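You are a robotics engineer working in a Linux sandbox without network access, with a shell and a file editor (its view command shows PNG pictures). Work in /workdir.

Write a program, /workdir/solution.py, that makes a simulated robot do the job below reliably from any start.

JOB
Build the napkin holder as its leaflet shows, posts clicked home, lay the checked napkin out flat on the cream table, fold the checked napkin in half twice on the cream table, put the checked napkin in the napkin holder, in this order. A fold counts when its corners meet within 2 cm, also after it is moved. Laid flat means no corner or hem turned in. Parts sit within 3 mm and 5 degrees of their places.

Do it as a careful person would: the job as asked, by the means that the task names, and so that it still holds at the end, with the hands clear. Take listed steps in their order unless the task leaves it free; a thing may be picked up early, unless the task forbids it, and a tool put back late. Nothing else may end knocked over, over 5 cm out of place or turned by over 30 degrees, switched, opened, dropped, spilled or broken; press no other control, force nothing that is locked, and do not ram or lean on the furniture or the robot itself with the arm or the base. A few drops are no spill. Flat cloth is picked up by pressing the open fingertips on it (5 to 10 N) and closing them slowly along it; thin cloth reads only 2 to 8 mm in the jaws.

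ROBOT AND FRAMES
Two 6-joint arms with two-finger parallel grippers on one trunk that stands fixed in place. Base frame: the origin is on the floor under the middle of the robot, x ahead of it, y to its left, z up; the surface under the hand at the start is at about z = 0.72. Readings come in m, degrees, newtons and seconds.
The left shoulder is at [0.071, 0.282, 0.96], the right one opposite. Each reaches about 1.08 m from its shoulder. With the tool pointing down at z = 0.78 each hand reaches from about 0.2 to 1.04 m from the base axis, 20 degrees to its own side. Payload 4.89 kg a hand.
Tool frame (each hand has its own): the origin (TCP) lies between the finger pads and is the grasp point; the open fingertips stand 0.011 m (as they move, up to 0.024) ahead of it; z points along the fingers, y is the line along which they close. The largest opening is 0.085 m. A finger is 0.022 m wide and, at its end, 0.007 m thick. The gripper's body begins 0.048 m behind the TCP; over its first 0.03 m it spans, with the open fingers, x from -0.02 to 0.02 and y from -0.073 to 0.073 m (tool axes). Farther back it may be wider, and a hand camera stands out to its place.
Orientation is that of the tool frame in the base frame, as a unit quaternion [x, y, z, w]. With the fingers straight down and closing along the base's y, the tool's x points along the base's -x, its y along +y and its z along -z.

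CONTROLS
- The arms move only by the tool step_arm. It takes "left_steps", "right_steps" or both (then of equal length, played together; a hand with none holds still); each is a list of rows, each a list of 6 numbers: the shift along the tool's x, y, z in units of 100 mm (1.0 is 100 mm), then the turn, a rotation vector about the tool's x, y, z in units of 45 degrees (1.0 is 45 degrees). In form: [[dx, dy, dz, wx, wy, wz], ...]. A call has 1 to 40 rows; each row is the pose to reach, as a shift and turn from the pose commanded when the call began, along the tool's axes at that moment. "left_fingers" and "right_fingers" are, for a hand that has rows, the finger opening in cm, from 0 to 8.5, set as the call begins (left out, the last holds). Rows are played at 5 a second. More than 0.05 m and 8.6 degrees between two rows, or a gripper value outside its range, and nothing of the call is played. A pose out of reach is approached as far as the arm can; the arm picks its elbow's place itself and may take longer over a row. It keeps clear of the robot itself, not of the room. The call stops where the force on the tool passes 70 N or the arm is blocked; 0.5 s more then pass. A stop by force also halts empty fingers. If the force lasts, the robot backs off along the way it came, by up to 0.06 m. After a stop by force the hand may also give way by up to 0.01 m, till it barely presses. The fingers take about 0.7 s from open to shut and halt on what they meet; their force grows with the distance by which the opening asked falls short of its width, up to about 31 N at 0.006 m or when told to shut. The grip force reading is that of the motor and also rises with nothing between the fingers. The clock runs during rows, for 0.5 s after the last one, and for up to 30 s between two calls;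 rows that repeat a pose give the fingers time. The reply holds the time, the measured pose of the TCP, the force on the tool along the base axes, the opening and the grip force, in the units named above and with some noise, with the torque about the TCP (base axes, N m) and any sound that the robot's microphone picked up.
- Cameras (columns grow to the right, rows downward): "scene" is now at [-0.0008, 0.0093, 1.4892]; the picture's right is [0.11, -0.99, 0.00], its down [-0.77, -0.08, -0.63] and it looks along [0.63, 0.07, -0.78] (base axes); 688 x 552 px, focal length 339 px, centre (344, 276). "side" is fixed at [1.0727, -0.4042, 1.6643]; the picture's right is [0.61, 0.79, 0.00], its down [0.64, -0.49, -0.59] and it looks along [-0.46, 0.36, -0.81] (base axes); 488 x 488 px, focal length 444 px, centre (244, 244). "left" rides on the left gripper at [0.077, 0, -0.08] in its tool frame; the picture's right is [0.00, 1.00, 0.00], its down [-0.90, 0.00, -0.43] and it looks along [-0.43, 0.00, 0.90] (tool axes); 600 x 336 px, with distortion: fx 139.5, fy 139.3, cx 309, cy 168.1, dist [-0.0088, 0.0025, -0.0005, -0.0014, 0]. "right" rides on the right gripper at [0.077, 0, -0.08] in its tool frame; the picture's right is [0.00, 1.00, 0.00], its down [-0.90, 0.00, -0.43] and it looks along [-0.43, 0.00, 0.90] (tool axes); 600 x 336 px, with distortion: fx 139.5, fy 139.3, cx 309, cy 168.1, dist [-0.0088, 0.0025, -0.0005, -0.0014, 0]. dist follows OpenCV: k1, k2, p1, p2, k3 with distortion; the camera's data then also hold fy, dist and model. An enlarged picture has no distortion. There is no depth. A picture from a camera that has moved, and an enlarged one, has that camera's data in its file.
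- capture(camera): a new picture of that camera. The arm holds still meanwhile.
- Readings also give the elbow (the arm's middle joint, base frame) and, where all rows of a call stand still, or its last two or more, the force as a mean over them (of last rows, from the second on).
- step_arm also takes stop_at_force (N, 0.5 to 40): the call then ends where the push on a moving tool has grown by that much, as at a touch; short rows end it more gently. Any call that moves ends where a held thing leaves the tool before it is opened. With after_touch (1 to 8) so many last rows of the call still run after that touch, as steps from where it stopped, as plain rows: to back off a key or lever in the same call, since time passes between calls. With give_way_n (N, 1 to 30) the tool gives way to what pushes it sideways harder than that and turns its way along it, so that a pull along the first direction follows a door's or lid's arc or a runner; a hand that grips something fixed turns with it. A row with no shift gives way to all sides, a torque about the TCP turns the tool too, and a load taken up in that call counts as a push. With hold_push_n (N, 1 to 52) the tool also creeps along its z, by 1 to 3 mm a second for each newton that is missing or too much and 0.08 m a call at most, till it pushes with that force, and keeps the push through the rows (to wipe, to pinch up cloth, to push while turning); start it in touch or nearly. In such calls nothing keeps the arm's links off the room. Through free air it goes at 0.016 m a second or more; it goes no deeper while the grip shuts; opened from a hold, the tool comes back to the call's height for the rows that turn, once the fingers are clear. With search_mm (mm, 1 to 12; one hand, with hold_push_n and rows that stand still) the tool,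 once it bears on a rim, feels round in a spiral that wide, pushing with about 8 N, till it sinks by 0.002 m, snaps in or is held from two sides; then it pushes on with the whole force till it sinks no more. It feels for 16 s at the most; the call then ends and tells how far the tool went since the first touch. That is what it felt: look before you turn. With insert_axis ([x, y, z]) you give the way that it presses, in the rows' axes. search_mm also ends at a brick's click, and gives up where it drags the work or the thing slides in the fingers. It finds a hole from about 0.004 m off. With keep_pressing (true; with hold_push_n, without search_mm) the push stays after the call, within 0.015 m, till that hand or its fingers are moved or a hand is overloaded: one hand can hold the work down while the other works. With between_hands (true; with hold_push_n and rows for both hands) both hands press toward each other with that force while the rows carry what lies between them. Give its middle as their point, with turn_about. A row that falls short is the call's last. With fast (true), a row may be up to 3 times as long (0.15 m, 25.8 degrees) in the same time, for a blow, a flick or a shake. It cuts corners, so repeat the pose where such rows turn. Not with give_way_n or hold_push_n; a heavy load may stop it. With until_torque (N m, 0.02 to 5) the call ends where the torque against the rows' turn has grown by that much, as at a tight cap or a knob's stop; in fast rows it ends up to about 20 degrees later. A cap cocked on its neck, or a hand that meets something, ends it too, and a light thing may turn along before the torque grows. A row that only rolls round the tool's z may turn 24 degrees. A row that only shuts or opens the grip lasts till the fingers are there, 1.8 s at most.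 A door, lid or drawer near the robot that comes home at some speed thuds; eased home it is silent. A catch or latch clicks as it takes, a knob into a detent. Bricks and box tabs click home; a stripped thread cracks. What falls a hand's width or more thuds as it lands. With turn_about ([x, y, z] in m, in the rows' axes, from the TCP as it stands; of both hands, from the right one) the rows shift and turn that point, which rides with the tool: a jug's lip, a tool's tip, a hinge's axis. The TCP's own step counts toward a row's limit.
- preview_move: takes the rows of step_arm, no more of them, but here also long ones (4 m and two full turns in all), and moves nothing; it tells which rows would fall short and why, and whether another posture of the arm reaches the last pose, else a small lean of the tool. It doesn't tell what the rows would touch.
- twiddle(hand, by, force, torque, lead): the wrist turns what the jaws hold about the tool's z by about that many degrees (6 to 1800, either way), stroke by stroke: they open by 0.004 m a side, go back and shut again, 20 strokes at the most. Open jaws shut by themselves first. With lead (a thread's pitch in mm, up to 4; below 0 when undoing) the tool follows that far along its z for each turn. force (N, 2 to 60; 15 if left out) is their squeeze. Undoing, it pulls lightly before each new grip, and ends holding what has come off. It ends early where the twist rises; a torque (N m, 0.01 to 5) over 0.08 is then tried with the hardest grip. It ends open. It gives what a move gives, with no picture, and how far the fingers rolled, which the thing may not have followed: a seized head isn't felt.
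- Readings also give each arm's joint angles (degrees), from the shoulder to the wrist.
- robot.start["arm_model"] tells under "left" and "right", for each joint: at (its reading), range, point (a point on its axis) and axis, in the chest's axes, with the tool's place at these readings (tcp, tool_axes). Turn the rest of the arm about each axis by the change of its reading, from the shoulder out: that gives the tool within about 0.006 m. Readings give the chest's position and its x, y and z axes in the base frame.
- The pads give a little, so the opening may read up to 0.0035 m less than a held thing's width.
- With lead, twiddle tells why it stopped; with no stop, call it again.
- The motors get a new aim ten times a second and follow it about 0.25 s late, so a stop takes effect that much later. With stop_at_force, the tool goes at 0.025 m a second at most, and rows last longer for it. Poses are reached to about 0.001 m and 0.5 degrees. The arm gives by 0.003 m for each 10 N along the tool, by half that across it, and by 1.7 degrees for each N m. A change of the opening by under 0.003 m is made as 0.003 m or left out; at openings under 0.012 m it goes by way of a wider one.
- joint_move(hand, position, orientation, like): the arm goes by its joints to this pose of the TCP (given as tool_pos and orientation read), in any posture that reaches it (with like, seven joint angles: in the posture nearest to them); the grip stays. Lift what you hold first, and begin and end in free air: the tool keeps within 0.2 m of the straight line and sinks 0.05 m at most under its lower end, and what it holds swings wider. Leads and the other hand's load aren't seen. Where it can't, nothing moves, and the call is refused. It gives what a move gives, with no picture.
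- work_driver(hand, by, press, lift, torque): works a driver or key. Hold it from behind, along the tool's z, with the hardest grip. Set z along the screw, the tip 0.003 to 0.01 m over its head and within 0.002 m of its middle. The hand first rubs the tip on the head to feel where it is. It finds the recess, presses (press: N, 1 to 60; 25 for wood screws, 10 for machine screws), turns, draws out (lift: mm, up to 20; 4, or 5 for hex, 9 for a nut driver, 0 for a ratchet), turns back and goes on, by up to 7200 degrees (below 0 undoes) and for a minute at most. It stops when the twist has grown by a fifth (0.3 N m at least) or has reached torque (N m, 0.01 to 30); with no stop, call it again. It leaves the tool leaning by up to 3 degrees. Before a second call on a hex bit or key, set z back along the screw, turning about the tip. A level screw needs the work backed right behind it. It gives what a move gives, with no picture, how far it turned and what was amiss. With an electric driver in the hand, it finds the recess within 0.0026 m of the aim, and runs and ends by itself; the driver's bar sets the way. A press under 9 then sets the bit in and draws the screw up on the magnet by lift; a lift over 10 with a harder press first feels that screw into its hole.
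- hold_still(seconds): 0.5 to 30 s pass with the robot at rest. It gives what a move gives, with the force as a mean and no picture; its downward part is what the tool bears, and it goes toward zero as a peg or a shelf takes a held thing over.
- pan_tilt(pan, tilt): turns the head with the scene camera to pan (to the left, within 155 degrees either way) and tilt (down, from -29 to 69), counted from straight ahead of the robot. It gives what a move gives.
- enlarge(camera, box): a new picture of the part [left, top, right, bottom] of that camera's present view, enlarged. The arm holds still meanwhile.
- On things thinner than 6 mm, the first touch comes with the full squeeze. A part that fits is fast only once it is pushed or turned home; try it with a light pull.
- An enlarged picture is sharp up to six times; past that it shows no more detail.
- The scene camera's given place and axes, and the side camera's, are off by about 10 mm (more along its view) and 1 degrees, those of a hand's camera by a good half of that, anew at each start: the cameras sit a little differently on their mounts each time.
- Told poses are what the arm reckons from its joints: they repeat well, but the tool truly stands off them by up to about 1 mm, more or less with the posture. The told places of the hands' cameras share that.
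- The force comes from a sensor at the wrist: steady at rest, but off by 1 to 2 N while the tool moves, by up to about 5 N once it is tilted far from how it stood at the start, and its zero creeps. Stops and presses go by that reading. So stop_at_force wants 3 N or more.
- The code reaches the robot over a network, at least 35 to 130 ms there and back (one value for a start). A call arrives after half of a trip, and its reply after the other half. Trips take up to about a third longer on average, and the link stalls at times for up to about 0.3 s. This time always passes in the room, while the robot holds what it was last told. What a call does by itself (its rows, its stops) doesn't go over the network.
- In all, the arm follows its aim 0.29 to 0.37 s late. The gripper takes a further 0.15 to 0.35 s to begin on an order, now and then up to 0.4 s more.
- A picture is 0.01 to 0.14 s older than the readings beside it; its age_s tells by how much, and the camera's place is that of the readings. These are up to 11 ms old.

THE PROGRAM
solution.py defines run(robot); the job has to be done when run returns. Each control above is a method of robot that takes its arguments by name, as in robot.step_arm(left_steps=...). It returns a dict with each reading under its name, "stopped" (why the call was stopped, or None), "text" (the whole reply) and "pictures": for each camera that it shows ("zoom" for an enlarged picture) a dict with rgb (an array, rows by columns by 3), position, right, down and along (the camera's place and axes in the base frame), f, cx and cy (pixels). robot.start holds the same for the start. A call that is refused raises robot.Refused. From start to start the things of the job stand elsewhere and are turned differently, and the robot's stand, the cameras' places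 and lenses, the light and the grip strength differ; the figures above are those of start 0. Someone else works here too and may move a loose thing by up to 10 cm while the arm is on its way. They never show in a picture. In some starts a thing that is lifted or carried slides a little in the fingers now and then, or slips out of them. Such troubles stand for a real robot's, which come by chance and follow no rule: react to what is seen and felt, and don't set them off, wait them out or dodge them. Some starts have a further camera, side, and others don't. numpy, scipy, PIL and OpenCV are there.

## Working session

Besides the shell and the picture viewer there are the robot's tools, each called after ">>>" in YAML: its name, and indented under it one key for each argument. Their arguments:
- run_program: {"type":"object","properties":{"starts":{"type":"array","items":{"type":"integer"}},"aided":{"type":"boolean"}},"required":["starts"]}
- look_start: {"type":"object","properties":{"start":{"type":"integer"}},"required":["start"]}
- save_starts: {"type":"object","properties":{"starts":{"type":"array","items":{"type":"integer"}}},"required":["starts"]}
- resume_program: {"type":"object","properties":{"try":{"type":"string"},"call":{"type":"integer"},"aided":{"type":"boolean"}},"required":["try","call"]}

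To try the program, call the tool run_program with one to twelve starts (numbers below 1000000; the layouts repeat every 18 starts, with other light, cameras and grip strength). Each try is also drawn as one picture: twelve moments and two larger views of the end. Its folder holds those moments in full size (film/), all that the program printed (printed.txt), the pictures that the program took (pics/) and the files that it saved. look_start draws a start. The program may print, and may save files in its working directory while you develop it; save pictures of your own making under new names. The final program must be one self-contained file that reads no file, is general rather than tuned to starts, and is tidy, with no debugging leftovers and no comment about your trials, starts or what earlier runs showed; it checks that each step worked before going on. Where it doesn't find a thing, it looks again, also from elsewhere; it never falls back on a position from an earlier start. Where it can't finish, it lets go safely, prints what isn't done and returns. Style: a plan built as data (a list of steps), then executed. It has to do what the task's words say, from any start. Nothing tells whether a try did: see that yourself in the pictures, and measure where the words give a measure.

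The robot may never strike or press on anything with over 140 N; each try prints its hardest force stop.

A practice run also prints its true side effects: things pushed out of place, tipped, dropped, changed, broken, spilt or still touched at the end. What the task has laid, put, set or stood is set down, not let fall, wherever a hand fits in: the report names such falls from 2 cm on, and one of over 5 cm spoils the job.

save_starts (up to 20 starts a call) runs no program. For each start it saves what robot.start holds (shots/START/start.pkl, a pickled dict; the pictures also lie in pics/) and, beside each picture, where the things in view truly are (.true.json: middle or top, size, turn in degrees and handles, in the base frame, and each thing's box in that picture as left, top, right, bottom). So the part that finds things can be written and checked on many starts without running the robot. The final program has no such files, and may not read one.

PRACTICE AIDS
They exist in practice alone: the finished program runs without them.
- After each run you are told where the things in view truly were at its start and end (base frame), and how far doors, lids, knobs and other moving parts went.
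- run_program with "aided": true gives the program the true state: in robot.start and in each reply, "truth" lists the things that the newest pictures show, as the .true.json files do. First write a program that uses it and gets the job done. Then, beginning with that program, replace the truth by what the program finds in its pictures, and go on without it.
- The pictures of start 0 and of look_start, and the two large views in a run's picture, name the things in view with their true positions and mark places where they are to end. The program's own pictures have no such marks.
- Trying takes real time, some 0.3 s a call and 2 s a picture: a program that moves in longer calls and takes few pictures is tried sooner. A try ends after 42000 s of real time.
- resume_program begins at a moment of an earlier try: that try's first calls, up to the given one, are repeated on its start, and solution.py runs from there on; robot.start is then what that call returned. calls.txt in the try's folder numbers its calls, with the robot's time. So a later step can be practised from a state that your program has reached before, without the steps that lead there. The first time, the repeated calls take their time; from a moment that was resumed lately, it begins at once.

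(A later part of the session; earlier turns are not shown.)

```bash
cd /workdir; cat src/flat.py
```

```text
# ---------------------------------------------------------------- turning the napkin on the table

def pivot(bench):
    """The place near the free spot where the napkin has most room to turn."""
    blocks = bench.blocks()[1:]
    return max((bench.spot + vec(-x, y, 0) for x, y in itertools.product((0, 0.02, 0.04), (0, 0.04, 0.08))),
               key=lambda place: min(leeway(place[None], blocks), 0.24) - 0.3 * norm(place - bench.spot))


def stroke_course(bench, tools, place, spin):
    return (swung(bench, tools, place, spin * share) for share in np.linspace(0, 1, 2 + int(abs(spin) / 15)))


def best_stroke(bench, depth, middle, place, angle):
    """The holds and tools with which both hands can turn the napkin by the largest share of the angle, and that share.
    `depth` tells how far points, counted from the napkin's middle, lie inside it."""
    blocks = bench.blocks()
    for strokes, radius, skew in itertools.product((1, 2, 3, 4), (0.11, 0.08), (0, 20, -20, 40, -40, 60, -60)):
        spin = angle / strokes
        line = 90 - spin / 2 + skew
        offsets = np.outer((radius, -radius), direction(line))
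        if abs(spin) / 2 + abs(skew) < 85 and depth(offsets).min() > 0.022 and inside(bench.table, middle + offsets).min() > 0.03:
            pairs = [{hand: Hold(middle + offset, direction(line + closing), STILL, NARROW) for hand, offset in zip(HANDS, offsets)}
                     for closing in (0, 90)]
            options = [(cost, holds, tools) for holds in pairs for cost, tools in takes(bench, holds)]
            for _, holds, tools in sorted(options, key=lambda option: option[0]):
                if passes(bench, tools, stroke_course(bench, tools, place, spin), blocks):
                    return holds, tools, spin
    raise Trouble("the hands cannot turn the napkin")


def turn_napkin(bench, napkin, place, angle):
    """Press both hands on the napkin, slide it to that place and turn it there, stroke by stroke."""
    middle, done = at_height(napkin.middle, TABLE), 0.0
    bench.turns += 1
    while middle is not place or abs(angle - done) > 1:
        holds, tools, spin = best_stroke(
            bench, lambda offsets: napkin.depth(napkin.middle + offsets @ turn(UP, done)), middle, place, angle - done)
        dbg_plan('turn', tools)
        note('plan turn', round(angle), round(spin), place[:2])
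        hover(bench, tools, holds)
        press_on(bench, tools, PUSH)
        level = at_height(place, np.mean([fingertips(bench, hand)[2] for hand in HANDS]))
        if move_hands(bench, list(stroke_course(bench, present(bench, HANDS), level, spin)), 0.07, hold_push_n=PUSH)["stopped"]:
            raise Trouble("the hands met something while they turned the napkin")
        move_hands(bench, [raised(present(bench, HANDS), 0.06)], 0.12)
        lift_off(bench, HANDS)
        middle, done, bench.napkin = place, done + spin, place
        bench.hems = [turn(UP, spin) @ hem for hem in bench.hems]
        bench.trail = None if bench.trail is None else turn(UP, spin) @ bench.trail


# ---------------------------------------------------------------- laying the napkin out flat

NEARLY = 0.87
Drape = collections.namedtuple("Drape", "drop span length width")
CONE, TRIANGLE, SQUARE = Drape(0.42, 0, 0.45, 0.18), Drape(0.235, 0.42, 0.25, 0.46), Drape(0.3, 0.29, SIDE, SIDE)
# The stops that draw the napkin onto the table, as (share of the way, share of the drop).
DRAWING = ((0.24, 0.93), (0.52, 0.62), (0.76, 0.35), (1, 0.11), (0.99, 0.02))
# A grasp with a `twist` can be had only once the napkin is turned by that angle.
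Grasp = collections.namedtuple("Grasp", "cost shape holds front twist", defaults=(None,))
Landing = collections.namedtuple("Landing", "cost way centre run scraped")
Round = collections.namedtuple("Round", "cost grasp tools spin landing")


def beak_hold(tip, inset=0.028):
    """A pinch that folds the tip along its middle."""
    return Hold(tip.place - tip.out * inset, np.cross(UP, tip.out), STILL, 0.05)


def corner_hold(tip, inset=0.035):
    """A pinch in which the outer finger draws a corner inward."""
    return Hold(tip.place - tip.out * inset, -tip.out, -tip.out * 0.023, 0.046)


def hem_grasps(bench, napkin, cost, holds, front):
    """The napkin hangs open from the two ends of a hem. They are taken as they lie or after the napkin is turned."""
    for pair in either_hand(*holds):
        yield Grasp(cost, SQUARE, pair, front)
    for way in (0, -90):
        twist, place = wrap(way - heading(front)), pivot(bench)
        spin = turn(UP, twist)
        moved = (hold._replace(point=place + spin @ (hold.point - napkin.middle), across=spin @ hold.across, drag=spin @ hold.drag)
                 for hold in holds)
        for pair in either_hand(*moved):
            yield Grasp(cost + 0.15 + abs(twist) / 1500 + 0.4 * bench.turns, SQUARE, pair, direction(way), twist)


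def square_grasps(bench, napkin, stubborn):
    """What is turned in falls open if it hangs at the bottom, so the hem with the truest corners is taken. A corner that
    stays tucked under can be swept out once the napkin is laid on its other face."""
    corners, tips = napkin.corners, napkin.tips()
    gaps = [norm(tip.place - corner) + max(0, abs(tip.angle - 100) - 12) / 1200 for tip, corner in zip(tips, corners)]
    for k in range(4):
        if max(gaps[k], gaps[k - 1]) < 0.085:
            holds = [corner_hold(tip) if tip.angle > 70 else beak_hold(tip) for tip in (tips[k], tips[k - 1])]
            cost, front = 16 * (gaps[k] + gaps[k - 1]), unit(corners[k] - corners[k - 3])
            yield from hem_grasps(bench, napkin, cost, holds, front)
            if stubborn and napkin.share > NEARLY:
                yield from hem_grasps(bench, napkin, cost - 1.5, holds, -front)


def triangle_grasps(bench, napkin, ends, lenience):
    """Where the napkin lies folded from corner to corner, its short sides are hems, and the upper of its two apexes is wanted.
    Which kind of pinch leaves the lower one behind depends on the weave, so they are tried in turn."""
    up = unit(np.cross(UP, ends[0].place - ends[1].place))
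    up *= np.sign(up @ (napkin.middle - ends[0].place))
    apex = napkin.tip(up)
    hold = (corner_hold, beak_hold)[len(bench.missed) % 2](napkin.top_corner(apex))._replace(single=True)
    for end, far_end in (ends, ends[::-1]):
        side = apex.place - end.place
        if side @ up > 0.165 * lenience and apex.angle < 135 / lenience and 0.24 * lenience < norm(side) < 0.35:
            cost, front = 0.7 + 6 * abs(SIDE - norm(side)) + max(0, end.angle - 65) / 60, unit(np.cross(UP, side))
            yield from hem_grasps(bench, napkin, cost, (hold, beak_hold(end)), front * np.sign(front @ (end.place - far_end.place)))


def chord_grasps(bench, napkin):
    """A cone has a corner at each end, and hung from these it becomes a triangle, if at times a crumpled one."""
    longest = max((direction(angle) for angle in range(0, 180, 10)), key=lambda way: np.ptp(napkin.rim @ way))
    ends = sorted((napkin.tip(way) for way in (longest, -longest)), key=lambda end: -end.place[1])
    chord, lenience = ends[0].place - ends[1].place, 0.84 if bench.rounds[-1:] == [TRIANGLE] else 1
    sides = list(triangle_grasps(bench, napkin, ends, lenience)) if 0.38 * lenience < napkin.share < 0.65 and norm(chord) > 0.34 else []
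    cost, holds = 1.9 + 8 * max(0, 0.42 - norm(chord)) + 0.8 * bool(sides), dict(zip(HANDS, map(beak_hold, ends)))
    return sides + [Grasp(cost, TRIANGLE, holds, unit(np.cross(UP, chord)) * sense) for sense in (1, -1) if norm(chord) > 0.36]


def within_walls(bench, hold):
    """The hold, moved off the holder's sides if it lies on the plate."""
    if not on_holder(bench, hold.point):
        return hold
    return hold._replace(point=apply(bench.holder, apply(np.linalg.inv(bench.holder), hold.point).clip(-0.04, 0.04)))


def cone_grasps(bench, napkin):
    """Hung from any tip, the napkin becomes a cone; if no tip can be had, its middle has to do. Where cones do not open
    it, its layers are parted there."""
    parting = len(list(itertools.takewhile(lambda shape: shape is CONE, bench.rounds[::-1]))) % 4 == 3 and len(bench.missed) < 3
    knot = napkin.plan.places(np.argwhere(napkin.stripes).mean(0)) if napkin.stripes.any() else napkin.middle
    tips = {tuple(tip.place.round(2)): tip for tip in (napkin.tip(direction(angle)) for angle in range(0, 360, 10))}
    deepest = napkin.plan.places(np.unravel_index(napkin.depths.argmax(), napkin.depths.shape))
    for hand, tip in itertools.product(HANDS, tips.values()):
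        free = norm(tip.place - knot) if bench.trail is None else (tip.place - napkin.middle) @ bench.trail
        yield Grasp(3.9 - 4 * min(free, 0.25) + max(0, tip.angle - 85) / 60, CONE, {hand: beak_hold(tip)}, tip.out)
    for hand, angle in itertools.product(HANDS, (0, 90)):
        way = direction(angle + 30 * len(bench.missed))
        hold = within_walls(bench, beak_hold(Tip(deepest, way, 360), 0))._replace(single=parting)
        yield Grasp(2.4 if parting else 8, CONE, {hand: hold}, way)


def unfolding_grasps(bench, napkin):
    """A folded napkin falls open when it is lifted by its top layer, on the side where its hems lie."""
    front = unit(sum(bench.hems))
    if len(bench.hems) == 1:
        tips = (napkin.tip(unit(front + np.cross(UP, front) * side)) for side in (1, -1))
        return hem_grasps(bench, napkin, 0, [corner_hold(tip, 0.045)._replace(single=True) for tip in tips], front)
    tip, misses = napkin.tip(front), len(bench.missed)
    holds = corner_hold(tip), beak_hold(tip, 0.06), corner_hold(tip, 0.1), beak_hold(tip, 0.12)
    hold = within_walls(bench, holds[misses % 4])._replace(single=misses < 4)
    return [Grasp(0, CONE, {hand: hold}, front) for hand in HANDS]


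def grasps_on(bench, napkin):
    """The ways to take the napkin, best first. What has been tried in vain since the last cone counts for less."""
    tried = list(itertools.takewhile(lambda shape: shape is not CONE, bench.rounds[::-1]))
    found = [*cone_grasps(bench, napkin), *chord_grasps(bench, napkin), *(unfolding_grasps(bench, napkin) if bench.hems else ()),
             *(square_grasps(bench, napkin, bench.nearly >= 2) if napkin.share > 0.56 else ())]

    def cost(grasp):
        missed = sum(shape is grasp.shape and (grasp.twist is not None or norm(hold.point - place) < 0.03)
                     for hold in grasp.holds.values() for shape, place in bench.missed)
        again = grasp.shape is SQUARE and tried[:1] == [SQUARE] and bench.trail is not None \
            and turn(UP, grasp.twist or 0) @ bench.trail @ grasp.front < -0.7
        return (grasp.cost + 0.4 * missed + (1.3 * (napkin.share < 0.7) + 0.1 * again) * tried.count(grasp.shape)
                + 4 * (grasp.shape is not SQUARE and napkin.share > 0.75))

    def on_table(hold):
        return inside(bench.table, hold.point + np.outer((-0.03, 0.03), hold.across)).min() > 0.008

    return sorted((grasp._replace(cost=cost(grasp)) for grasp in found if all(map(on_table, grasp.holds.values()))),
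                  key=lambda grasp: grasp.cost)


def landings(bench, shape):
    """Where and which way that shape could be drawn onto the table; over its edge is best, which scrapes the cloth smooth."""
    blocks = bench.blocks()[1:]
    for angle, x, y, drag in itertools.product(range(0, 360, 30), (0, -0.04, 0.04), (0, 0.07, 0.14), (0.17, 0.13, 0.09, 0.05, 0.01)):
        way, centre, run = direction(angle), bench.spot + vec(x, y, 0), shape.length / 2 + drag
        foot, rim = rim_of(centre - way * run, way, 0, shape.width), rim_of(centre, way, shape.length, shape.width)
        overhang = -inside(bench.table, foot)
        scraped = bool(overhang.min() > 0.015)
        if (drag < 0.1 or scraped and shape is SQUARE) and (shape is not CONE or overhang.max() < 0) \
                and clearance(bench, rim, blocks) > 0.005 and leeway(foot, blocks) > 0.015:
            askew = abs(wrap(angle, 90)) / 300 if shape is SQUARE else abs(wrap(angle - 90 * (shape is CONE), 180)) / 100
            yield Landing(1.2 * norm(centre - bench.spot) + max(3 * (0.09 - drag), (drag - 0.09) / 2) + askew
                          + (0.35 if shape is SQUARE else 0.15) * (not scraped) + 5 * max(0, 0.07 - leeway(rim, blocks)),
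                          way, centre, run, scraped)


def course(bench, plan, tools, spread=0.0):
    """The stops that hang the napkin up and those that draw it onto the table."""
    shape, (_, way, centre, run, scraped) = plan.grasp.shape, plan.landing
    start, hang = held_line(tools)[0], centre - way * run
    top, length = max(0.33, shape.drop + 0.075), run + shape.length / 2 - 0.035
    lifting = (swung(bench, tools, start + along * (hang - start) + UP * z * top, plan.spin * spun, spread=-0.006)
               for along, z, spun in ((0.02, 0.18, 0), (0.1, 0.5, 0.1), (0.35, 0.85, 0.4), (0.7, 1, 0.75), (1, 1, 1)))
    laying = (swung(bench, tools, hang + way * along * length + UP * z * shape.drop, plan.spin, spread=spread)
              for along, z in ((0, 1.13),) + ((0, 0.88),) * scraped + DRAWING)
    return lifting, laying


def feasible(bench, plan, start, stops, blocks):
    """Can the hands pass the stops and then open on the table?"""
    stops, kept = itertools.tee(stops)
    if not passes(bench, start, stops, blocks):
        return False
    ends = {hand: shifted(tool, ironing(tool, plan.landing.centre)) for hand, tool in list(kept)[-1].items()}
    return all(bench.room(hand, tool, IRON, blocks[1:]) > 0 for tools in (ends, withdrawn(ends)) for hand, tool in tools.items())


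def rounds_for(bench, grasp, places):
    """All the rounds that begin with that grasp, feasible or not."""
    for (cost, tools), landing in itertools.product(takes(bench, grasp.holds), places):
        spin = wrap(heading(landing.way) - heading(grasp.front))
        if abs(spin) < (180 if len(tools) == 1 else 115 if grasp.twist is None else 5):
            yield Round(grasp.cost + 0.1 * cost + landing.cost + abs(spin) / 700, grasp, tools, spin, landing)


def best_round(bench, napkin):
    """The cheapest round that the arms can do."""
    blocks, best = bench.blocks(), None
    places = {shape: list(landings(bench, shape)) for shape in (CONE, TRIANGLE, SQUARE)}
    for grasp in grasps_on(bench, napkin):
        limit = np.inf if best is None else best.cost
        if grasp.cost > limit:
            break
        for plan in sorted((plan for plan in rounds_for(bench, grasp, places[grasp.shape]) if plan.cost < limit), key=lambda plan: plan.cost):
            tools = dragged(plan.tools, grasp.holds)
            if feasible(bench, plan, tools, itertools.chain(*course(bench, plan, tools, 0.01)), blocks):
                best = plan
                break
    if best is None:
        raise Trouble("no hand reaches the napkin")
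    return best


def catch(bench, napkin, hand, tool, hold):
    """Pinch with one hand, with a wider bite each time that the cloth does not buckle; tells whether it has what it wants."""
    inward = unit(at_height(napkin.middle - hold.point, 0))
    for wider in (0, 0.01, 0.02):
        bite = hold.bite + wider
        start = shifted(tool, inward * wider / 2 + tool[:3, 2] * (tip_reach(hold.bite) - tip_reach(bite)))
        if wider:
            glide(bench, [raised({hand: start}, 0.07)], 0.12, fingers=bite)
        push = LIGHT if hold.single and not wider else PUSH
        press_on(bench, {hand: start}, push)
        caught = pinch(bench, {hand: hold._replace(drag=hold.drag * bite / hold.bite)}, push)
        if caught and not (hold.single and bench.rig.opening(hand) > TWO_LAYERS):
            return True
        iron_out(bench, [hand], napkin.middle)
        if caught:
            break
    return False


def take_up(bench, napkin, plan):
    shape, holds = plan.grasp.shape, plan.grasp.holds
    hover(bench, plan.tools, holds)
    for hand in sorted(holds, key=lambda hand: not holds[hand].single):
        if not catch(bench, napkin, hand, plan.tools[hand], holds[hand]):
            bench.missed.append((shape, holds[hand].point))
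            if bench.pinches:
                iron_out(bench, bench.pinches, napkin.middle)
            raise Trouble("the fingers did not catch the cloth as they should")
    bench.missed, bench.hems, bench.turns = [], [], 0
    bench.rounds.append(shape)
    bench.flipped = shape is SQUARE and (held_line(plan.tools)[0] - napkin.middle) @ plan.grasp.front < 0
    bench.nearly *= not bench.flipped
    return present(bench, plan.tools)


def spread_out(bench, napkin, plan):
    """One round: pinch the napkin up, let it hang, taut if from two hands, and draw it onto the table."""
    shape, landing = plan.grasp.shape, plan.landing
    dbg_round(plan)
    tools, spread = take_up(bench, napkin, plan), 0.0
    carry(bench, list(course(bench, plan, tools)[0]), 0.2)
    if len(tools) == 2:
        slack = max(0.01, shape.span / 2 - norm(held_line(tools)[1]))
        most = next((most for most in (slack, slack / 2) if feasible(
            bench, plan, present(bench, tools), course(bench, plan, tools, most)[1], bench.blocks())), 0.01)
        spread = draw_taut(bench, most + 0.008) - 0.008
        dbg_hang(bench)
    bench.napkin, bench.trail = landing.centre, -landing.way
    carry(bench, list(course(bench, plan, tools, spread)[1]), 0.16)
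    dbg_hands(bench, 'laid', list(tools) if shape is SQUARE else [])
    iron_out(bench, list(tools), landing.centre)
    lift_off(bench, tools)


def sweeps(bench, napkin):
    """Holds for the places where the cloth falls short of its square: one fingertip holds it down while the other strokes
    outward over what is turned in. Much that is missing lies underneath, and would only be creased, unless the napkin has
    just been turned over."""
    gaps, points, holds = napkin.gaps(), [], []
    faults = [gap for gap, blunt in zip(gaps, napkin.bluntness()) if gap[0] > 0.007 and blunt + gap[0] / 3 > 0.006]
    for gap, point, out in sorted(faults + [gap for gap in gaps[4:] if gap[0] > 0.012], key=lambda gap: -gap[0]):
        ray = point - np.outer(np.arange(np.clip(2 * gap + 0.012, 0.068, 0.13), 0.2, 0.002) - NARROW / 2, out)
        start = ray[np.argmax(napkin.depth(ray) > 0.015)]
        worthwhile = gap < 0.036 and napkin.share > 0.9 or bench.flipped and (point - napkin.middle) @ bench.trail > 0
        if all(norm(point - taken) > 0.07 for taken in points):
            points.append(point)
            if worthwhile and inside(bench.table, point) > 0:
                holds.append(Hold(start, out, out * (WIDE - NARROW) / 2, NARROW, WIDE))
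    return holds[:6]


def pulls(bench, napkin):
    """If the napkin lies askew, the turn in which both hands draw its shorter diagonal out."""
    short, long = sorted(napkin.corners[:2] - napkin.corners[2:], key=norm)
    skew, centre = norm(long) - norm(short), napkin.corners.mean(0)
    holds = [Hold(centre + out * 0.13, np.cross(UP, out), out * (skew / 4 + 0.002), NARROW, NARROW) for out in (unit(short), -unit(short))]
    note('skew', round(skew, 3))
    return [option[1:] for option in two_handed(bench, holds)[:1]] if skew > 0.02 and napkin.share > 0.92 else []


def well_placed(bench, napkin):
    return inside(bench.table, napkin.corners).min() > 0.003 and not (napkin.flat and first_fold(bench, napkin) is None)


def smooth(bench, napkin):
    """Sweep out what is turned in and pull the napkin square, for as long as that helps."""
    before = np.inf
    while napkin.share > (0.78 if bench.flipped else 0.9):
        note('blunt', (1000 * napkin.bluntness()).round(), napkin.flat, 'flipped' * bool(bench.flipped))
        if napkin.share > 0.9 and not well_placed(bench, napkin):
            turn_napkin(bench, napkin, bench.spot + napkin.middle - napkin.corners.mean(0),
                        -wrap(heading(napkin.corners[0] - napkin.corners[1]), 90))
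            napkin, bench.turns = see_napkin(bench), 0
        missing, holds, pull = sum(max(0, gap) for gap, _, _ in napkin.gaps()), sweeps(bench, napkin), pulls(bench, napkin)
        if not holds + pull or missing > 0.8 * before:
            break
        for share, tools in itertools.chain(shared_out(bench, holds), pull):
            dbg_plan('sweep', tools)
            hover(bench, tools, share)
            press_on(bench, tools, PUSH)
            move_hands(bench, [dragged(present(bench, tools), share)], 0.015,
                       fingers=max(hold.end for hold in share.values()), hold_push_n=PUSH)
            move_hands(bench, [raised(present(bench, tools), 0.06)], 0.12)
            lift_off(bench, tools)
        napkin, before = see_napkin(bench), missing
        if napkin.flat and napkin.share > 0.975 and well_placed(bench, napkin):
            break
    bench.nearly += napkin.share > NEARLY
    return napkin


def lay_flat(bench):
    """Spread and smooth the napkin, round by round, till its whole square shows within reach."""
    bench.rounds, bench.missed, bench.turns, bench.nearly, smoothed = [], [], 0, 0, None
    for _ in range(40):
        dbg_cap()
        try:
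            napkin = last_seen(bench)
            if smoothed != len(bench.rounds):
                smoothed = len(bench.rounds)
                napkin = smooth(bench, napkin)
            if napkin.flat and well_placed(bench, napkin):
                bench.seen, bench.hems, bench.missed, bench.flipped = napkin, [], [], False
                return
            plan = best_round(bench, napkin)
            if plan.grasp.twist is None:
                spread_out(bench, napkin, plan)
            else:
                turn_napkin(bench, napkin, pivot(bench), plan.grasp.twist)
        except Trouble as trouble:
            print(f"spreading the napkin: {trouble}")
            note('TROUBLE', trouble)
            free_hands(bench)
    raise Trouble("the napkin does not come flat")
```

```bash
cd /workdir; cat src/hands.py; cat src/outline.py
```

```text
# ---------------------------------------------------------------- hands on cloth

LIGHT, PUSH, FIRM, STILL = 1.7, 6, 14, np.zeros(3)
NARROW, IRON, WIDE, TWO_LAYERS = 0.014, 0.07, 0.084, 0.00225
# Two fingertips, `bite` apart along `across`, press on the cloth about `point` and go to the opening `end` while the hand
# moves by `drag`. A `single` hold is to take only the uppermost of several layers. With `lean`, the hand has to lean that way.
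Hold = collections.namedtuple("Hold", "point across drag bite end single lean", defaults=(0.008, False, STILL))


def look_down(bench, middle, distance, half=None):
    """A picture from as straight above the place as either hand's camera can get."""
    options, blocks = [], bench.blocks()
    for hand, yaw, lean in itertools.product(HANDS, (0, 90, -90, 170, -170), range(0, 60, 10)):
        root = bench.rig.arms[hand].root
        axes = turn(direction(heading(middle - root) - 90), lean) @ facing(yaw)
        tool = bench.eyes[hand].aim(middle, distance, axes, 0.07)
        if bench.room(hand, tool, 0.085, blocks) > 0.02:
            options.append((lean + abs(yaw) / 40 + 3 * norm(middle - root), hand, tool))
    if not options:
        raise Trouble("no camera gets over that place")
    _, hand, tool = min(options, key=lambda option: option[0])
    bench.take_over(hand)
    bench.travel(hand, tool, fingers=0.085)
    return bench.eyes[hand].look(None if half is None else area(middle, half, 0))


def on_holder(bench, points, margin=0.0):
    return np.abs(apply(np.linalg.inv(bench.holder), points)[..., :2]).max(-1) < SLAB.half[0] + margin


def ground(bench, point):
    """The point on what bears the cloth there: the holder's plate or the table."""
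    return at_height(point, PLATE_TOP if on_holder(bench, point) else TABLE)


def see_napkin(bench):
    """The napkin's outline; where it is not all in view, the camera follows it or searches."""
    places = [bench.spot + LEFT * y for y in (0, 0.3, -0.3, -0.6)]
    middle = places[1] if bench.napkin is None else bench.napkin
    distance, half = (0.42, 0.15) if len(bench.hems) == 2 else (0.46, 0.255)

    def allowed(points):
        hidden = (points[..., 0] > bench.back + 0.01) & (points[..., 1] < bench.back_end - 0.03)
        return (inside(bench.table, points) > -0.02) & ~hidden

    for _ in range(7):
        view = look_down(bench, middle, distance, half)
        napkin, whole = trace(view, ground(bench, middle), allowed)
        dbg_cloth(bench, view, napkin, whole)
        if whole and norm(napkin.middle - middle) < 0.12:
            bench.napkin = at_height(napkin.middle, TABLE)
            return napkin
        if napkin is None and not places:
            break
        middle = places.pop(0) if napkin is None else at_height(napkin.middle, TABLE)
        distance = min(distance + 0.04, 0.56)
        half = 0.55 * distance
    raise Trouble("the napkin does not show")


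def last_seen(bench):
    napkin, bench.seen = bench.seen or see_napkin(bench), None
    return napkin


def leaning(way, degrees):
    """The turn that swings the fingertips back against that way."""
    return turn(direction(heading(way) + 90), degrees)


def fingertips(bench, hand):
    return apply(bench.rig.tool(hand), UP * tip_reach(bench.rig.opening(hand)))


def present(bench, hands):
    return {hand: bench.rig.tool(hand) for hand in hands}


def raised(tools, height, aside=STILL):
    return {hand: shifted(tool, UP * height + aside) for hand, tool in tools.items()}


def dragged(tools, holds):
    return {hand: shifted(tool, holds[hand].drag) for hand, tool in tools.items()}


def reaching(bench, hand, point, axes, most=60):
    """Like touching, with the tool swung out of these axes as little as the arm needs, by `most` degrees at most."""
    arm, tools = bench.rig.arms[hand], []
    pivot = direction(heading(point - arm.root) - 90)
    for swing in (swing for swing in (0, 10, -10, 20, -20, 30, 40, 50, 60) if swing <= most):
        tools.append(touching(point, turn(pivot, swing) @ axes))
        if arm.margin(tools[-1]) > 10:
            return tools[-1]
    return max(tools, key=arm.margin)


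def contacts(bench, hand, hold):
    """The poses, cheapest first with their cost, that put both fingertips down for that hold."""
    found, arm, blocks = [], bench.rig.arms[hand], bench.blocks()[1:]
    for side, tilt in itertools.product((90, -90), (0, 8, -8, 15, -15, 28, -28, 40, -40)):
        axes = facing(heading(hold.across) + side, tilt)
        if -axes[:, 2] @ hold.lean < 0.1 * norm(hold.lean):
            continue
        tool = touching(ground(bench, hold.point - axes[:, 0] * 0.011 * np.sign(tilt)), axes, hold.bite)
        room = min(bench.room(hand, shifted(tool, shift + UP * 0.005), max(hold.bite, 0.06), blocks)
                   for shift in (STILL, UP * 0.1, hold.drag * 1.3, hold.drag + UP * 0.1)[:4 if hold.drag.any() else 2])
        if room > 0.002:
            found.append((abs(tilt) / 20 + (arm.yaw(tool) / 250) ** 2 + max(0, 12 - arm.margin(tool)) / 8 + 20 * max(0, 0.02 - room), tool))
    return sorted(found, key=lambda contact: contact[0])


def takes(bench, holds, gap=0.012):
    """The cheapest ways, as (cost, tools), in which one hand or both can take their holds and stay that far apart."""
    found = {}
    choices = itertools.product(*(contacts(bench, hand, hold)[:14] for hand, hold in holds.items()))
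    for cost, choice in sorted(((sum(cost for cost, _ in choice), choice) for choice in choices), key=lambda item: item[0]):
        tools = {hand: tool for hand, (_, tool) in zip(holds, choice)}
        sides = tuple(tool[:3, 1] @ holds[hand].across > 0 for hand, tool in tools.items())
        if sides not in found and (len(tools) == 1 or min(apart(bench, tools), apart(bench, dragged(tools, holds))) > gap):
            found[sides] = cost, tools
    return list(found.values())


def either_hand(first, second):
    """The ways to share two holds between the hands without crossing the arms much."""
    return [dict(zip(HANDS, pair)) for pair in ((first, second), (second, first)) if unit(pair[0].point - pair[1].point)[1] > -0.28]


def two_handed(bench, holds, gaps=(0.012,)):
    """The ways for both hands to take the two holds with those gaps between them, as (cost, holds, tools)."""
    return list({cost: (cost, pair, tools) for pair in either_hand(*holds) for gap in gaps
                 for cost, tools in takes(bench, pair, gap)}.values())


def shared_out(bench, holds):
    """Deals the holds out in turns, as (holds, tools): to both hands at once where they stay well apart and do not pull
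    against each other."""
    while holds:
        first, holds = holds[0], holds[1:]
        shares = [{hand: first} for hand in HANDS] + [pair for hold in holds if unit(first.drag) @ unit(hold.drag) > -0.5
                                                      for pair in either_hand(first, hold)]
        turns = [(cost + (len(share) == 1) * (0.8 + 0.5 * all(tool[2, 3] > TABLE + 0.2 for tool in present(bench, share).values())),
                  share, tools) for share in shares for cost, tools in takes(bench, share, 0.05)[:1]]
        if turns:
            _, share, tools = min(turns, key=lambda option: option[0])
            holds = [hold for hold in holds if not any(hold is taken for taken in share.values())]
            yield share, tools


def passes(bench, start, stops, blocks):
    """Can the hands go on from the start through the stops, each a pose by hand, without winding a wrist round?"""
    arms, legs = bench.rig.arms, []
    for stop in stops:
        for hand, tool in stop.items():
            if arms[hand].margin(tool) < 6 or abs(arms[hand].yaw(tool) - arms[hand].yaw(start[hand])) > 100 \
                    or norm((tool[:3, 3] - arms[hand].root)[:2]) < 0.235:
                return False
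            if bench.room(hand, tool, 0.02, blocks[1:] if apply(tool, UP * TIP)[2] < TABLE + 0.02 else blocks) < 0.001:
                return False
            legs.append((hand, start[hand], tool))
        if len(stop) == 2 and apart(bench, stop) < 0.004:
            return False
        start = stop
    return all(bench.room(hand, arms[hand].line(begin, end)[0](0.5), 0.02, blocks[1:]) > 0 for hand, begin, end in legs)


def held_line(tools):
    """The middle, on the table, between the shut fingertips, and the way from there to those of the first hand."""
    tips = [at_height(apply(tool, UP * TIP), TABLE) for tool in tools.values()]
    return (tips[0] + tips[-1]) / 2, (tips[0] - tips[-1]) / 2


def swung(bench, tools, place, spin, way=AHEAD, lean=0.0, spread=0.0, slack=20):
    """The hands moved as one to that place: turned about the vertical by `spin`, leaned, and each by `spread` farther
    from the other. Where an arm needs it, its hand swings out of that lean by up to `slack`."""
    half = held_line(tools)[1]
    half = turn(UP, spin) @ (half + unit(half) * spread)
    return {hand: reaching(bench, hand, place + half * SIDES[hand], leaning(way, lean) @ turn(UP, spin) @ tool[:3, :3], slack)
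            for hand, tool in tools.items()}


def move_hands(bench, stops, speed, **options):
    """Move through the stops, each a tool pose by hand."""
    return bench.rig.follow({hand: [stop[hand] for stop in stops] for hand in stops[0]}, speed=speed, **options)


def glide(bench, stops, speed, **options):
    """Move through the stops and make sure that the hands arrive."""
    reply = move_hands(bench, stops, speed, **options)
    if reply["stopped"] or any(norm(bench.rig.place(hand) - tool[:3, 3]) > 0.01 for hand, tool in stops[-1].items()):
        raise Trouble(f"the hands did not get there: {reply['stopped']}")


def hover(bench, tools, holds):
    """Bring one hand or both to 0.1 m over these poses; two hands come in together, each from its own side."""
    rig, blocks, above = bench.rig, bench.blocks(), raised(tools, 0.1)
    if len(tools) == 1:
        hand, = tools
        bench.take_over(hand)
        return bench.travel(hand, above[hand], fingers=holds[hand].bite)
    for hand in sorted(HANDS, key=lambda hand: SIDES[hand] * rig.place(hand)[1]):
        aside = (shifted(above[hand], (LEFT * SIDES[hand] + UP / 3) * y) for y in (0.12, 0.08, 0.04))
        bench.travel(hand, next((tool for tool in aside if bench.room(hand, tool, 0.06, blocks) > 0.005), above[hand]),
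                     fingers=holds[hand].bite)
    glide(bench, [above], 0.15)


def check_unmoved(bench, hand, napkin):
    """Make sure, from close by, that the napkin still lies as it was seen."""
    view, rim = bench.eyes[hand].look(napkin.rim), napkin.rim[::5]
    rim = rim[np.linalg.norm(rim - fingertips(bench, hand), axis=1) < 0.22]
    inward = np.array([unit(napkin.middle - point) for point in rim])
    within, beyond = blueness(view, rim + inward * 0.018), blueness(view, rim - inward * 0.022)
    wrong = np.sum(within < 0.1) + np.sum(beyond > 0.35)
    note('unmoved', wrong, np.isfinite(within).sum())
    if wrong > 0.25 * np.isfinite(within).sum() + 2:
        raise Trouble("the napkin is no longer where it was")


def press_on(bench, tools, push, slant=STILL):
    """Lower the fingertips to these poses, moving by `slant` as they come down, till they press on the cloth."""
    glide(bench, [raised(tools, 0.025, -slant)], 0.12)
    move_hands(bench, [raised(tools, 0.002)], 0.025, stop_at_force=6)
    bench.rig.stay(list(tools), 4, hold_push_n=push)


def holding(bench, hand):
    return 0.0002 < bench.rig.opening(hand) < 0.018


def shut(bench, hands):
    """Shut the fingers, anew if they stay slack; tells whether all hold cloth."""
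    rig, weak, bench.pinches = bench.rig, list(hands), sorted({*bench.pinches, *hands})
    for openings in ((0,), (0,), (0.006, 0)):
        for opening in openings if weak else ():
            rig.stay(weak, 4, fingers=opening)
        weak = [hand for hand in hands if rig.state[hand + "_gripper_force"] < 14]
        note('weak', [(rig.opening(hand), rig.state[hand + '_gripper_force']) for hand in weak]) if weak else 0
    note('pinch', [(rig.opening(hand), rig.state[hand + '_gripper_force']) for hand in hands])
    return all(holding(bench, hand) for hand in hands)


def pinch(bench, holds, push):
    """Gather the cloth under the pressing fingertips into a pleat, take the weight off them and shut them; tells whether all
    have caught it."""
    rig = bench.rig
    longest, bench.pinches = max(norm(hold.drag) for hold in holds.values()), sorted({*bench.pinches, *holds})
    if move_hands(bench, [dragged(present(bench, holds), holds)], max(longest / 4, 0.001),
                  rest=1 if longest else 4, fingers=min(hold.end for hold in holds.values()), hold_push_n=push)["stopped"]:
        raise Trouble("the fingers met something hard while they shut")
    rig.follow({hand: [shifted(rig.tool(hand), UP * (0.00065 * max(rig.force(hand)[2] - 1.5, push - 2) + 0.005 * hold.single))]
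                for hand, hold in holds.items()})
    return shut(bench, holds)


def ironing(tool, middle):
    """How a hand moves while it opens, so that the finger nearer to the napkin's middle stays where it is."""
    across = unit(at_height(tool[:3, 1], 0))
    return across * np.clip(2 * across @ unit(apply(tool, UP * TIP) - middle), -1, 1) * (IRON / 2 + 0.002)


def withdrawn(tools):
    return {hand: shifted(tool, UP * 0.05 - tool[:3, 2] * 0.03) for hand, tool in tools.items()}


def iron_out(bench, hands, middle):
    """Open these pinches on the table, so that the fingers smooth the gathered cloth away from its middle where there is room."""
    blocks, ends = bench.blocks()[1:], {}
    bench.rig.stay(hands, 5, hold_push_n=PUSH)
    for hand, tool in present(bench, hands).items():
        end = shifted(tool, ironing(tool, middle))
        ends[hand] = end if bench.room(hand, end, IRON, blocks) > 0 else tool
    longest = max(norm(end[:3, 3] - bench.rig.place(hand)) for hand, end in ends.items())
    move_hands(bench, [ends], max(0.005, longest / 2), rest=2, fingers=IRON, hold_push_n=PUSH)
    bench.pinches = [hand for hand in bench.pinches if hand not in hands]
    move_hands(bench, [raised(present(bench, hands), 0.015), withdrawn(present(bench, hands))], 0.12)


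def release(bench, opening):
    bench.rig.stay(bench.pinches, 4, fingers=opening)
    bench.pinches = []


def carry(bench, stops, speed, **options):
    """Move the cloth through the stops."""
    glide(bench, stops, speed, **options)
    if not all(holding(bench, hand) for hand in stops[0]):
        raise Trouble("the cloth has slipped from the fingers")


def draw_taut(bench, most):
    """Move the hands apart, each by `most` at most, till the cloth pulls; tells how far each is to stay out."""
    before = held_line(present(bench, HANDS))[1]
    bench.rig.follow({hand: [shifted(bench.rig.tool(hand), unit(before) * side * most)] for hand, side in SIDES.items()},
                     speed=0.025, stop_at_force=3)
    after = held_line(present(bench, HANDS))[1]
    note('span', round(2 * norm(before), 3), round(2 * norm(after), 3))
    return max(0.0, norm(after) - norm(before) - 0.003)


def lift_off(bench, hands):
    """Raise the hands well clear, so that no cloth stays caught on a finger; arms that lie close together draw apart."""
    rig, blocks, ends = bench.rig, bench.blocks(), {}
    close = apart(bench, present(bench, HANDS)) < 0.08
    for hand in HANDS if close else hands:
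        home, rise = unit(at_height(rig.arms[hand].root - rig.place(hand), 0)), max(0, TABLE + 0.24 - rig.place(hand)[2])
        options = [shifted(rig.tool(hand), UP * rise + home * back + LEFT * SIDES[hand] * 0.08 * close)
                   for back in (0.06 * close, 0.1, 0.18, 0, -0.05)]
        ends[hand] = max(options, key=lambda tool: min(bench.room(hand, tool, WIDE, blocks), 0.01))
    move_hands(bench, [ends], 0.15)


def draw_back(bench, hands):
    for hand in hands:
        if bench.rig.place(hand)[2] < TABLE + 0.1:
            move_hands(bench, [withdrawn(present(bench, [hand]))], 0.1)
    if hands:
        lift_off(bench, hands)
    for hand in hands:
        bench.park(hand)


def lay_down(bench, hands):
    """Let the cloth that hangs from these hands sink onto the free spot."""
    tools = present(bench, hands)
    middle, half = held_line(tools)
    height = max(0.25, max(fingertips(bench, hand)[2] for hand in hands) - TABLE)
    bench.napkin, bench.trail = bench.spot, None
    for place in (middle + UP * height, bench.spot + UP * height, bench.spot + UP * 0.03):
        move_hands(bench, [{hand: reaching(bench, hand, place + half * SIDES[hand], facing(bench.rig.arms[hand].yaw(tool)))
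                            for hand, tool in tools.items()}], 0.15)


def free_hands(bench):
    """Lay down whatever cloth the hands still hold, let go and draw the hands back."""
    laden = [hand for hand in bench.pinches if holding(bench, hand)]
    if any(fingertips(bench, hand)[2] > TABLE + 0.06 for hand in laden):
        draw_back(bench, [hand for hand in HANDS if hand not in laden])
        lay_down(bench, laden)
    if bench.pinches:
        release(bench, 0.035)
    draw_back(bench, HANDS)


# ---------------------------------------------------------------- the napkin's outline

SIDE, CHECK, BLUR = 0.331, 0.083, 0.0035
Tip = collections.namedtuple("Tip", "place out angle")


class Outline:
    """The napkin as it lies, seen from above: `mask` and `shade` are maps on the plan."""

    def __init__(self, plan, mask, shade):
        rim = plan.outline(mask, 1.0)
        along = np.cumsum(np.linalg.norm(rim - np.roll(rim, 1, 0), axis=1))
        self.rim = np.column_stack([np.interp(np.arange(along[0], along[-1], 0.002), along, v) for v in rim.T])
        self.plan, self.mask, self.shade = plan, mask, shade
        self.stripes = mask & (cv2.morphologyEx(shade, cv2.MORPH_TOPHAT, np.ones((7, 7))) > 0.25)
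        self.middle = plan.places(np.argwhere(mask).mean(0))
        self.share = mask.sum() * plan.cell ** 2 / SIDE ** 2
        self.depths = (ndimage.distance_transform_edt(mask) - ndimage.distance_transform_edt(~mask)) * plan.cell

    def depth(self, points):
        """How far the points lie inside the outline."""
        return ndimage.map_coordinates(self.depths, self.plan.cells(np.atleast_2d(points)).T, order=1, mode="nearest")

    def edge(self, point, way):
        """Where the cloth ends on the way from the point."""
        ray = point + np.outer(np.arange(0, SIDE, 0.001), unit(way))
        return ray[np.argmax(self.depth(ray) < 0)] - unit(way) * BLUR

    def paleness(self, way):
        """How much paler than the cloth behind it the hem on that side is."""
        across = np.cross(UP, way)
        hem = np.array([self.edge(self.middle + across * np.ptp(self.rim @ across) * k, way) for k in np.linspace(-0.4, 0.4, 25)])
        outer, inner = (ndimage.map_coordinates(self.shade, self.plan.cells(hem - way * depth).T, order=1) for depth in (0.003, 0.02))
        return np.median(outer) - np.median(inner)

    def tip(self, way):
        """The outline's farthest point that way, the way in which it points and its angle."""
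        place, cloth = self.rim[np.argmax(self.rim @ way)], self.plan.places(np.argwhere(self.mask))
        near = cloth[np.linalg.norm(cloth - place, axis=1) < 0.06]
        out = unit(place - near.mean(0))
        return Tip(place - out * BLUR, out, len(near) * self.plan.cell ** 2 / (np.pi * 0.06 ** 2) * 360)

    def top_corner(self, tip):
        """The top layer's corner: that tip, unless two stripes that cross one check from it show it to lie farther in."""
        places = Plan(tip.place, 0.07, 0.002, tip.place[2]).grid().reshape(-1, 3)
        places = places[(np.linalg.norm(places - tip.place, axis=1) < 0.07) & (self.depth(places) > -0.018)]
        stripes, run, fits = ndimage.gaussian_filter(self.stripes.astype(float), 1.5), np.arange(0.012, 0.145, 0.004), []
        for angle, skew in itertools.product(range(-27, 28, 3), (-4, -2, 0, 2, 4)):
            a, b = (direction(heading(-tip.out) + angle + side * (45 + skew)) for side in (1, -1))
            lines = places[:, None, None] + np.array([CHECK * a + np.outer(run, b), CHECK * b + np.outer(run, a)])
            found = ndimage.map_coordinates(stripes, np.moveaxis(self.plan.cells(lines), -1, 0), order=1).mean(2)
            scores = np.sqrt(found.prod(1)) - 2.5 * np.linalg.norm(places - tip.place, axis=1)
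            fits.append((scores.max(), Tip(places[scores.argmax()] + unit(a + b) * BLUR, -unit(a + b), 90 + 2 * skew)))
        score, corner = max(fits, key=lambda fit: fit[0])
        return corner if score > 0.3 and norm(corner.place - tip.place) > 0.02 and self.depth(corner.place)[0] > 0.01 else tip

    def band(self, angle):
        """The middle of the napkin along that heading if its hems ran across it, and how well the stripes agree."""
        normal = direction(angle)
        rim = (self.rim - self.middle) @ normal
        stripes = (self.plan.places(np.argwhere(self.stripes)) - self.middle) @ normal
        spare = (SIDE - np.ptp(rim)) / 2
        middles = (rim.max() + rim.min()) / 2 + np.linspace(-1, 1, 41) * max(spare, 0)

        def near(values, line):
            return np.exp(-((values - middles[:, None] - line) / 0.005) ** 2).sum(1)

        scores = sum(near(stripes, k * CHECK) for k in (-1, 0, 1)) + sum(near(rim, k * SIDE / 2) for k in (-1, 1))
        return scores.max() * ramp(spare, -0.02, -0.003), angle, middles[scores.argmax()]

    def corners(self):
        """Where the four corners would be, in turn, if nothing were turned in."""
        first = max(self.band(angle) for angle in np.arange(0, 180, 1.5))
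        first = max(self.band(first[1] + angle) for angle in np.arange(-1, 1.1, 0.5))
        second = max(self.band(first[1] + 90 + angle) for angle in np.arange(-8, 8.1, 0.5))
        normals = np.array([direction(first[1]), direction(second[1]), UP])
        return np.array([self.middle + np.linalg.solve(normals, (first[2] + a * SIDE / 2, second[2] + b * SIDE / 2, 0))
                         for a, b in ((1, 1), (-1, 1), (-1, -1), (1, -1))])

    def gaps(self):
        """Points along the hems' proper places, corners first, as (distance from the cloth, point, way out)."""
        centre, found = self.corners.mean(0), []
        for share, (corner, following) in itertools.product(np.arange(8) / 8, zip(self.corners, np.roll(self.corners, -1, 0))):
            point = corner + share * (following - corner)
            out = unit((corner + following) / 2 - centre) if share else unit(corner - centre)
            nearest = self.rim[np.linalg.norm(self.rim - point, axis=1).argmin()]
            found.append((-self.depth(point)[0], point, unit(out * 0.008 + point - nearest)))
        return found

    def bluntness(self):
        """How far each corner falls short of the place where the two hems beside it would meet."""
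        steps, meetings = np.arange(0.055, 0.16, 0.01), []
        for k, corner in enumerate(self.corners):
            lines = [(UP, 0)]
            for along in (unit(self.corners[k - 1] - corner), unit(self.corners[k - 3] - corner)):
                out = np.cross(UP, along) * np.sign(np.cross(UP, along) @ (corner - self.middle))
                slope, offset = np.polyfit(steps, [(self.edge(corner + along * step - out * 0.06, out) - corner) @ out for step in steps], 1)
                lines.append((out - along * slope, offset))
            meetings.append(corner + np.linalg.solve(*zip(*lines)))
        return -self.depth(meetings)

    def tips(self):
        return [self.tip(unit(corner - self.corners.mean(0))) for corner in self.corners]

    def flat(self):
        """Does the whole square show, with no corner or hem turned in?"""
        if self.share < 0.945 or max(gap for gap, _, _ in self.gaps()) > 0.02:
            return False
        tips = [tip.place for tip in self.tips()]
        return self.bluntness().max() < 0.007 and min(norm(tips[k] - tips[k - 1]) for k in range(4)) > SIDE - 0.025

    def box(self):
        """The middle of the smallest rectangle around the outline and its two sides as vectors, the longer first."""
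        corners = self.plan.places(cv2.boxPoints(cv2.minAreaRect(self.plan.cells(self.rim).astype(np.float32))))
        return corners.mean(0), *sorted((corners[1] - corners[0], corners[2] - corners[1]), key=norm, reverse=True)

    def measures(self, length, width):
        """Is it a rectangle of that size?"""
        _, long, short = self.box()
        return (all(-0.02 < excess < 0.016 for excess in (norm(long) - length, norm(short) - width))
                and self.share * SIDE ** 2 > 0.85 * norm(long) * norm(short))


def blueness(view, points):
    """How much bluer than the table the points look; NaN where they are out of the picture or behind the fingers."""
    red, _, blue = untinted(view)
    rays = (points - view.place) @ view.fingers[0][1][:3, :3]
    return np.where(-rays[..., 0] < 0.65 * rays[..., 2], view.sample(view.project(points), blue - red), np.nan)


def trace(view, middle, allowed):
    """The outline of the napkin about the middle and at its height, or None, and whether all of it shows. `allowed` tells
    at which points it may lie."""
    plan = Plan(middle, 0.45, 0.002, middle[2] + 0.003)
    places = plan.grid()
    blue, red = blueness(view, places), np.nan_to_num(plan.draw(view, view.logs[..., 0]))
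    shown, pale = np.isfinite(blue), red > np.percentile(view.logs[..., 0], 90) - 0.65
    # The stripes are hardly bluer than the plate, but far paler.
    blue = np.where(shown & allowed(places) & (pale | (blue > 0.42)), blue, 0)
    core = ndimage.binary_opening(blue > 0.42, iterations=2)
    labels, count = ndimage.label(ndimage.binary_dilation(core, iterations=5))
    if not count:
        return None, False
    near = labels == 1 + ndimage.sum(core, labels, range(1, count + 1)).argmax()
    mask = ndimage.binary_fill_holes(ndimage.binary_closing(near & (blue > 0.15), iterations=2))
    mask = ndimage.binary_opening(mask)
    if mask.sum() * plan.cell ** 2 < 0.004:
        return None, False
    return Outline(plan, mask, red), bool(ndimage.binary_erosion(shown, iterations=3)[mask].all())
```

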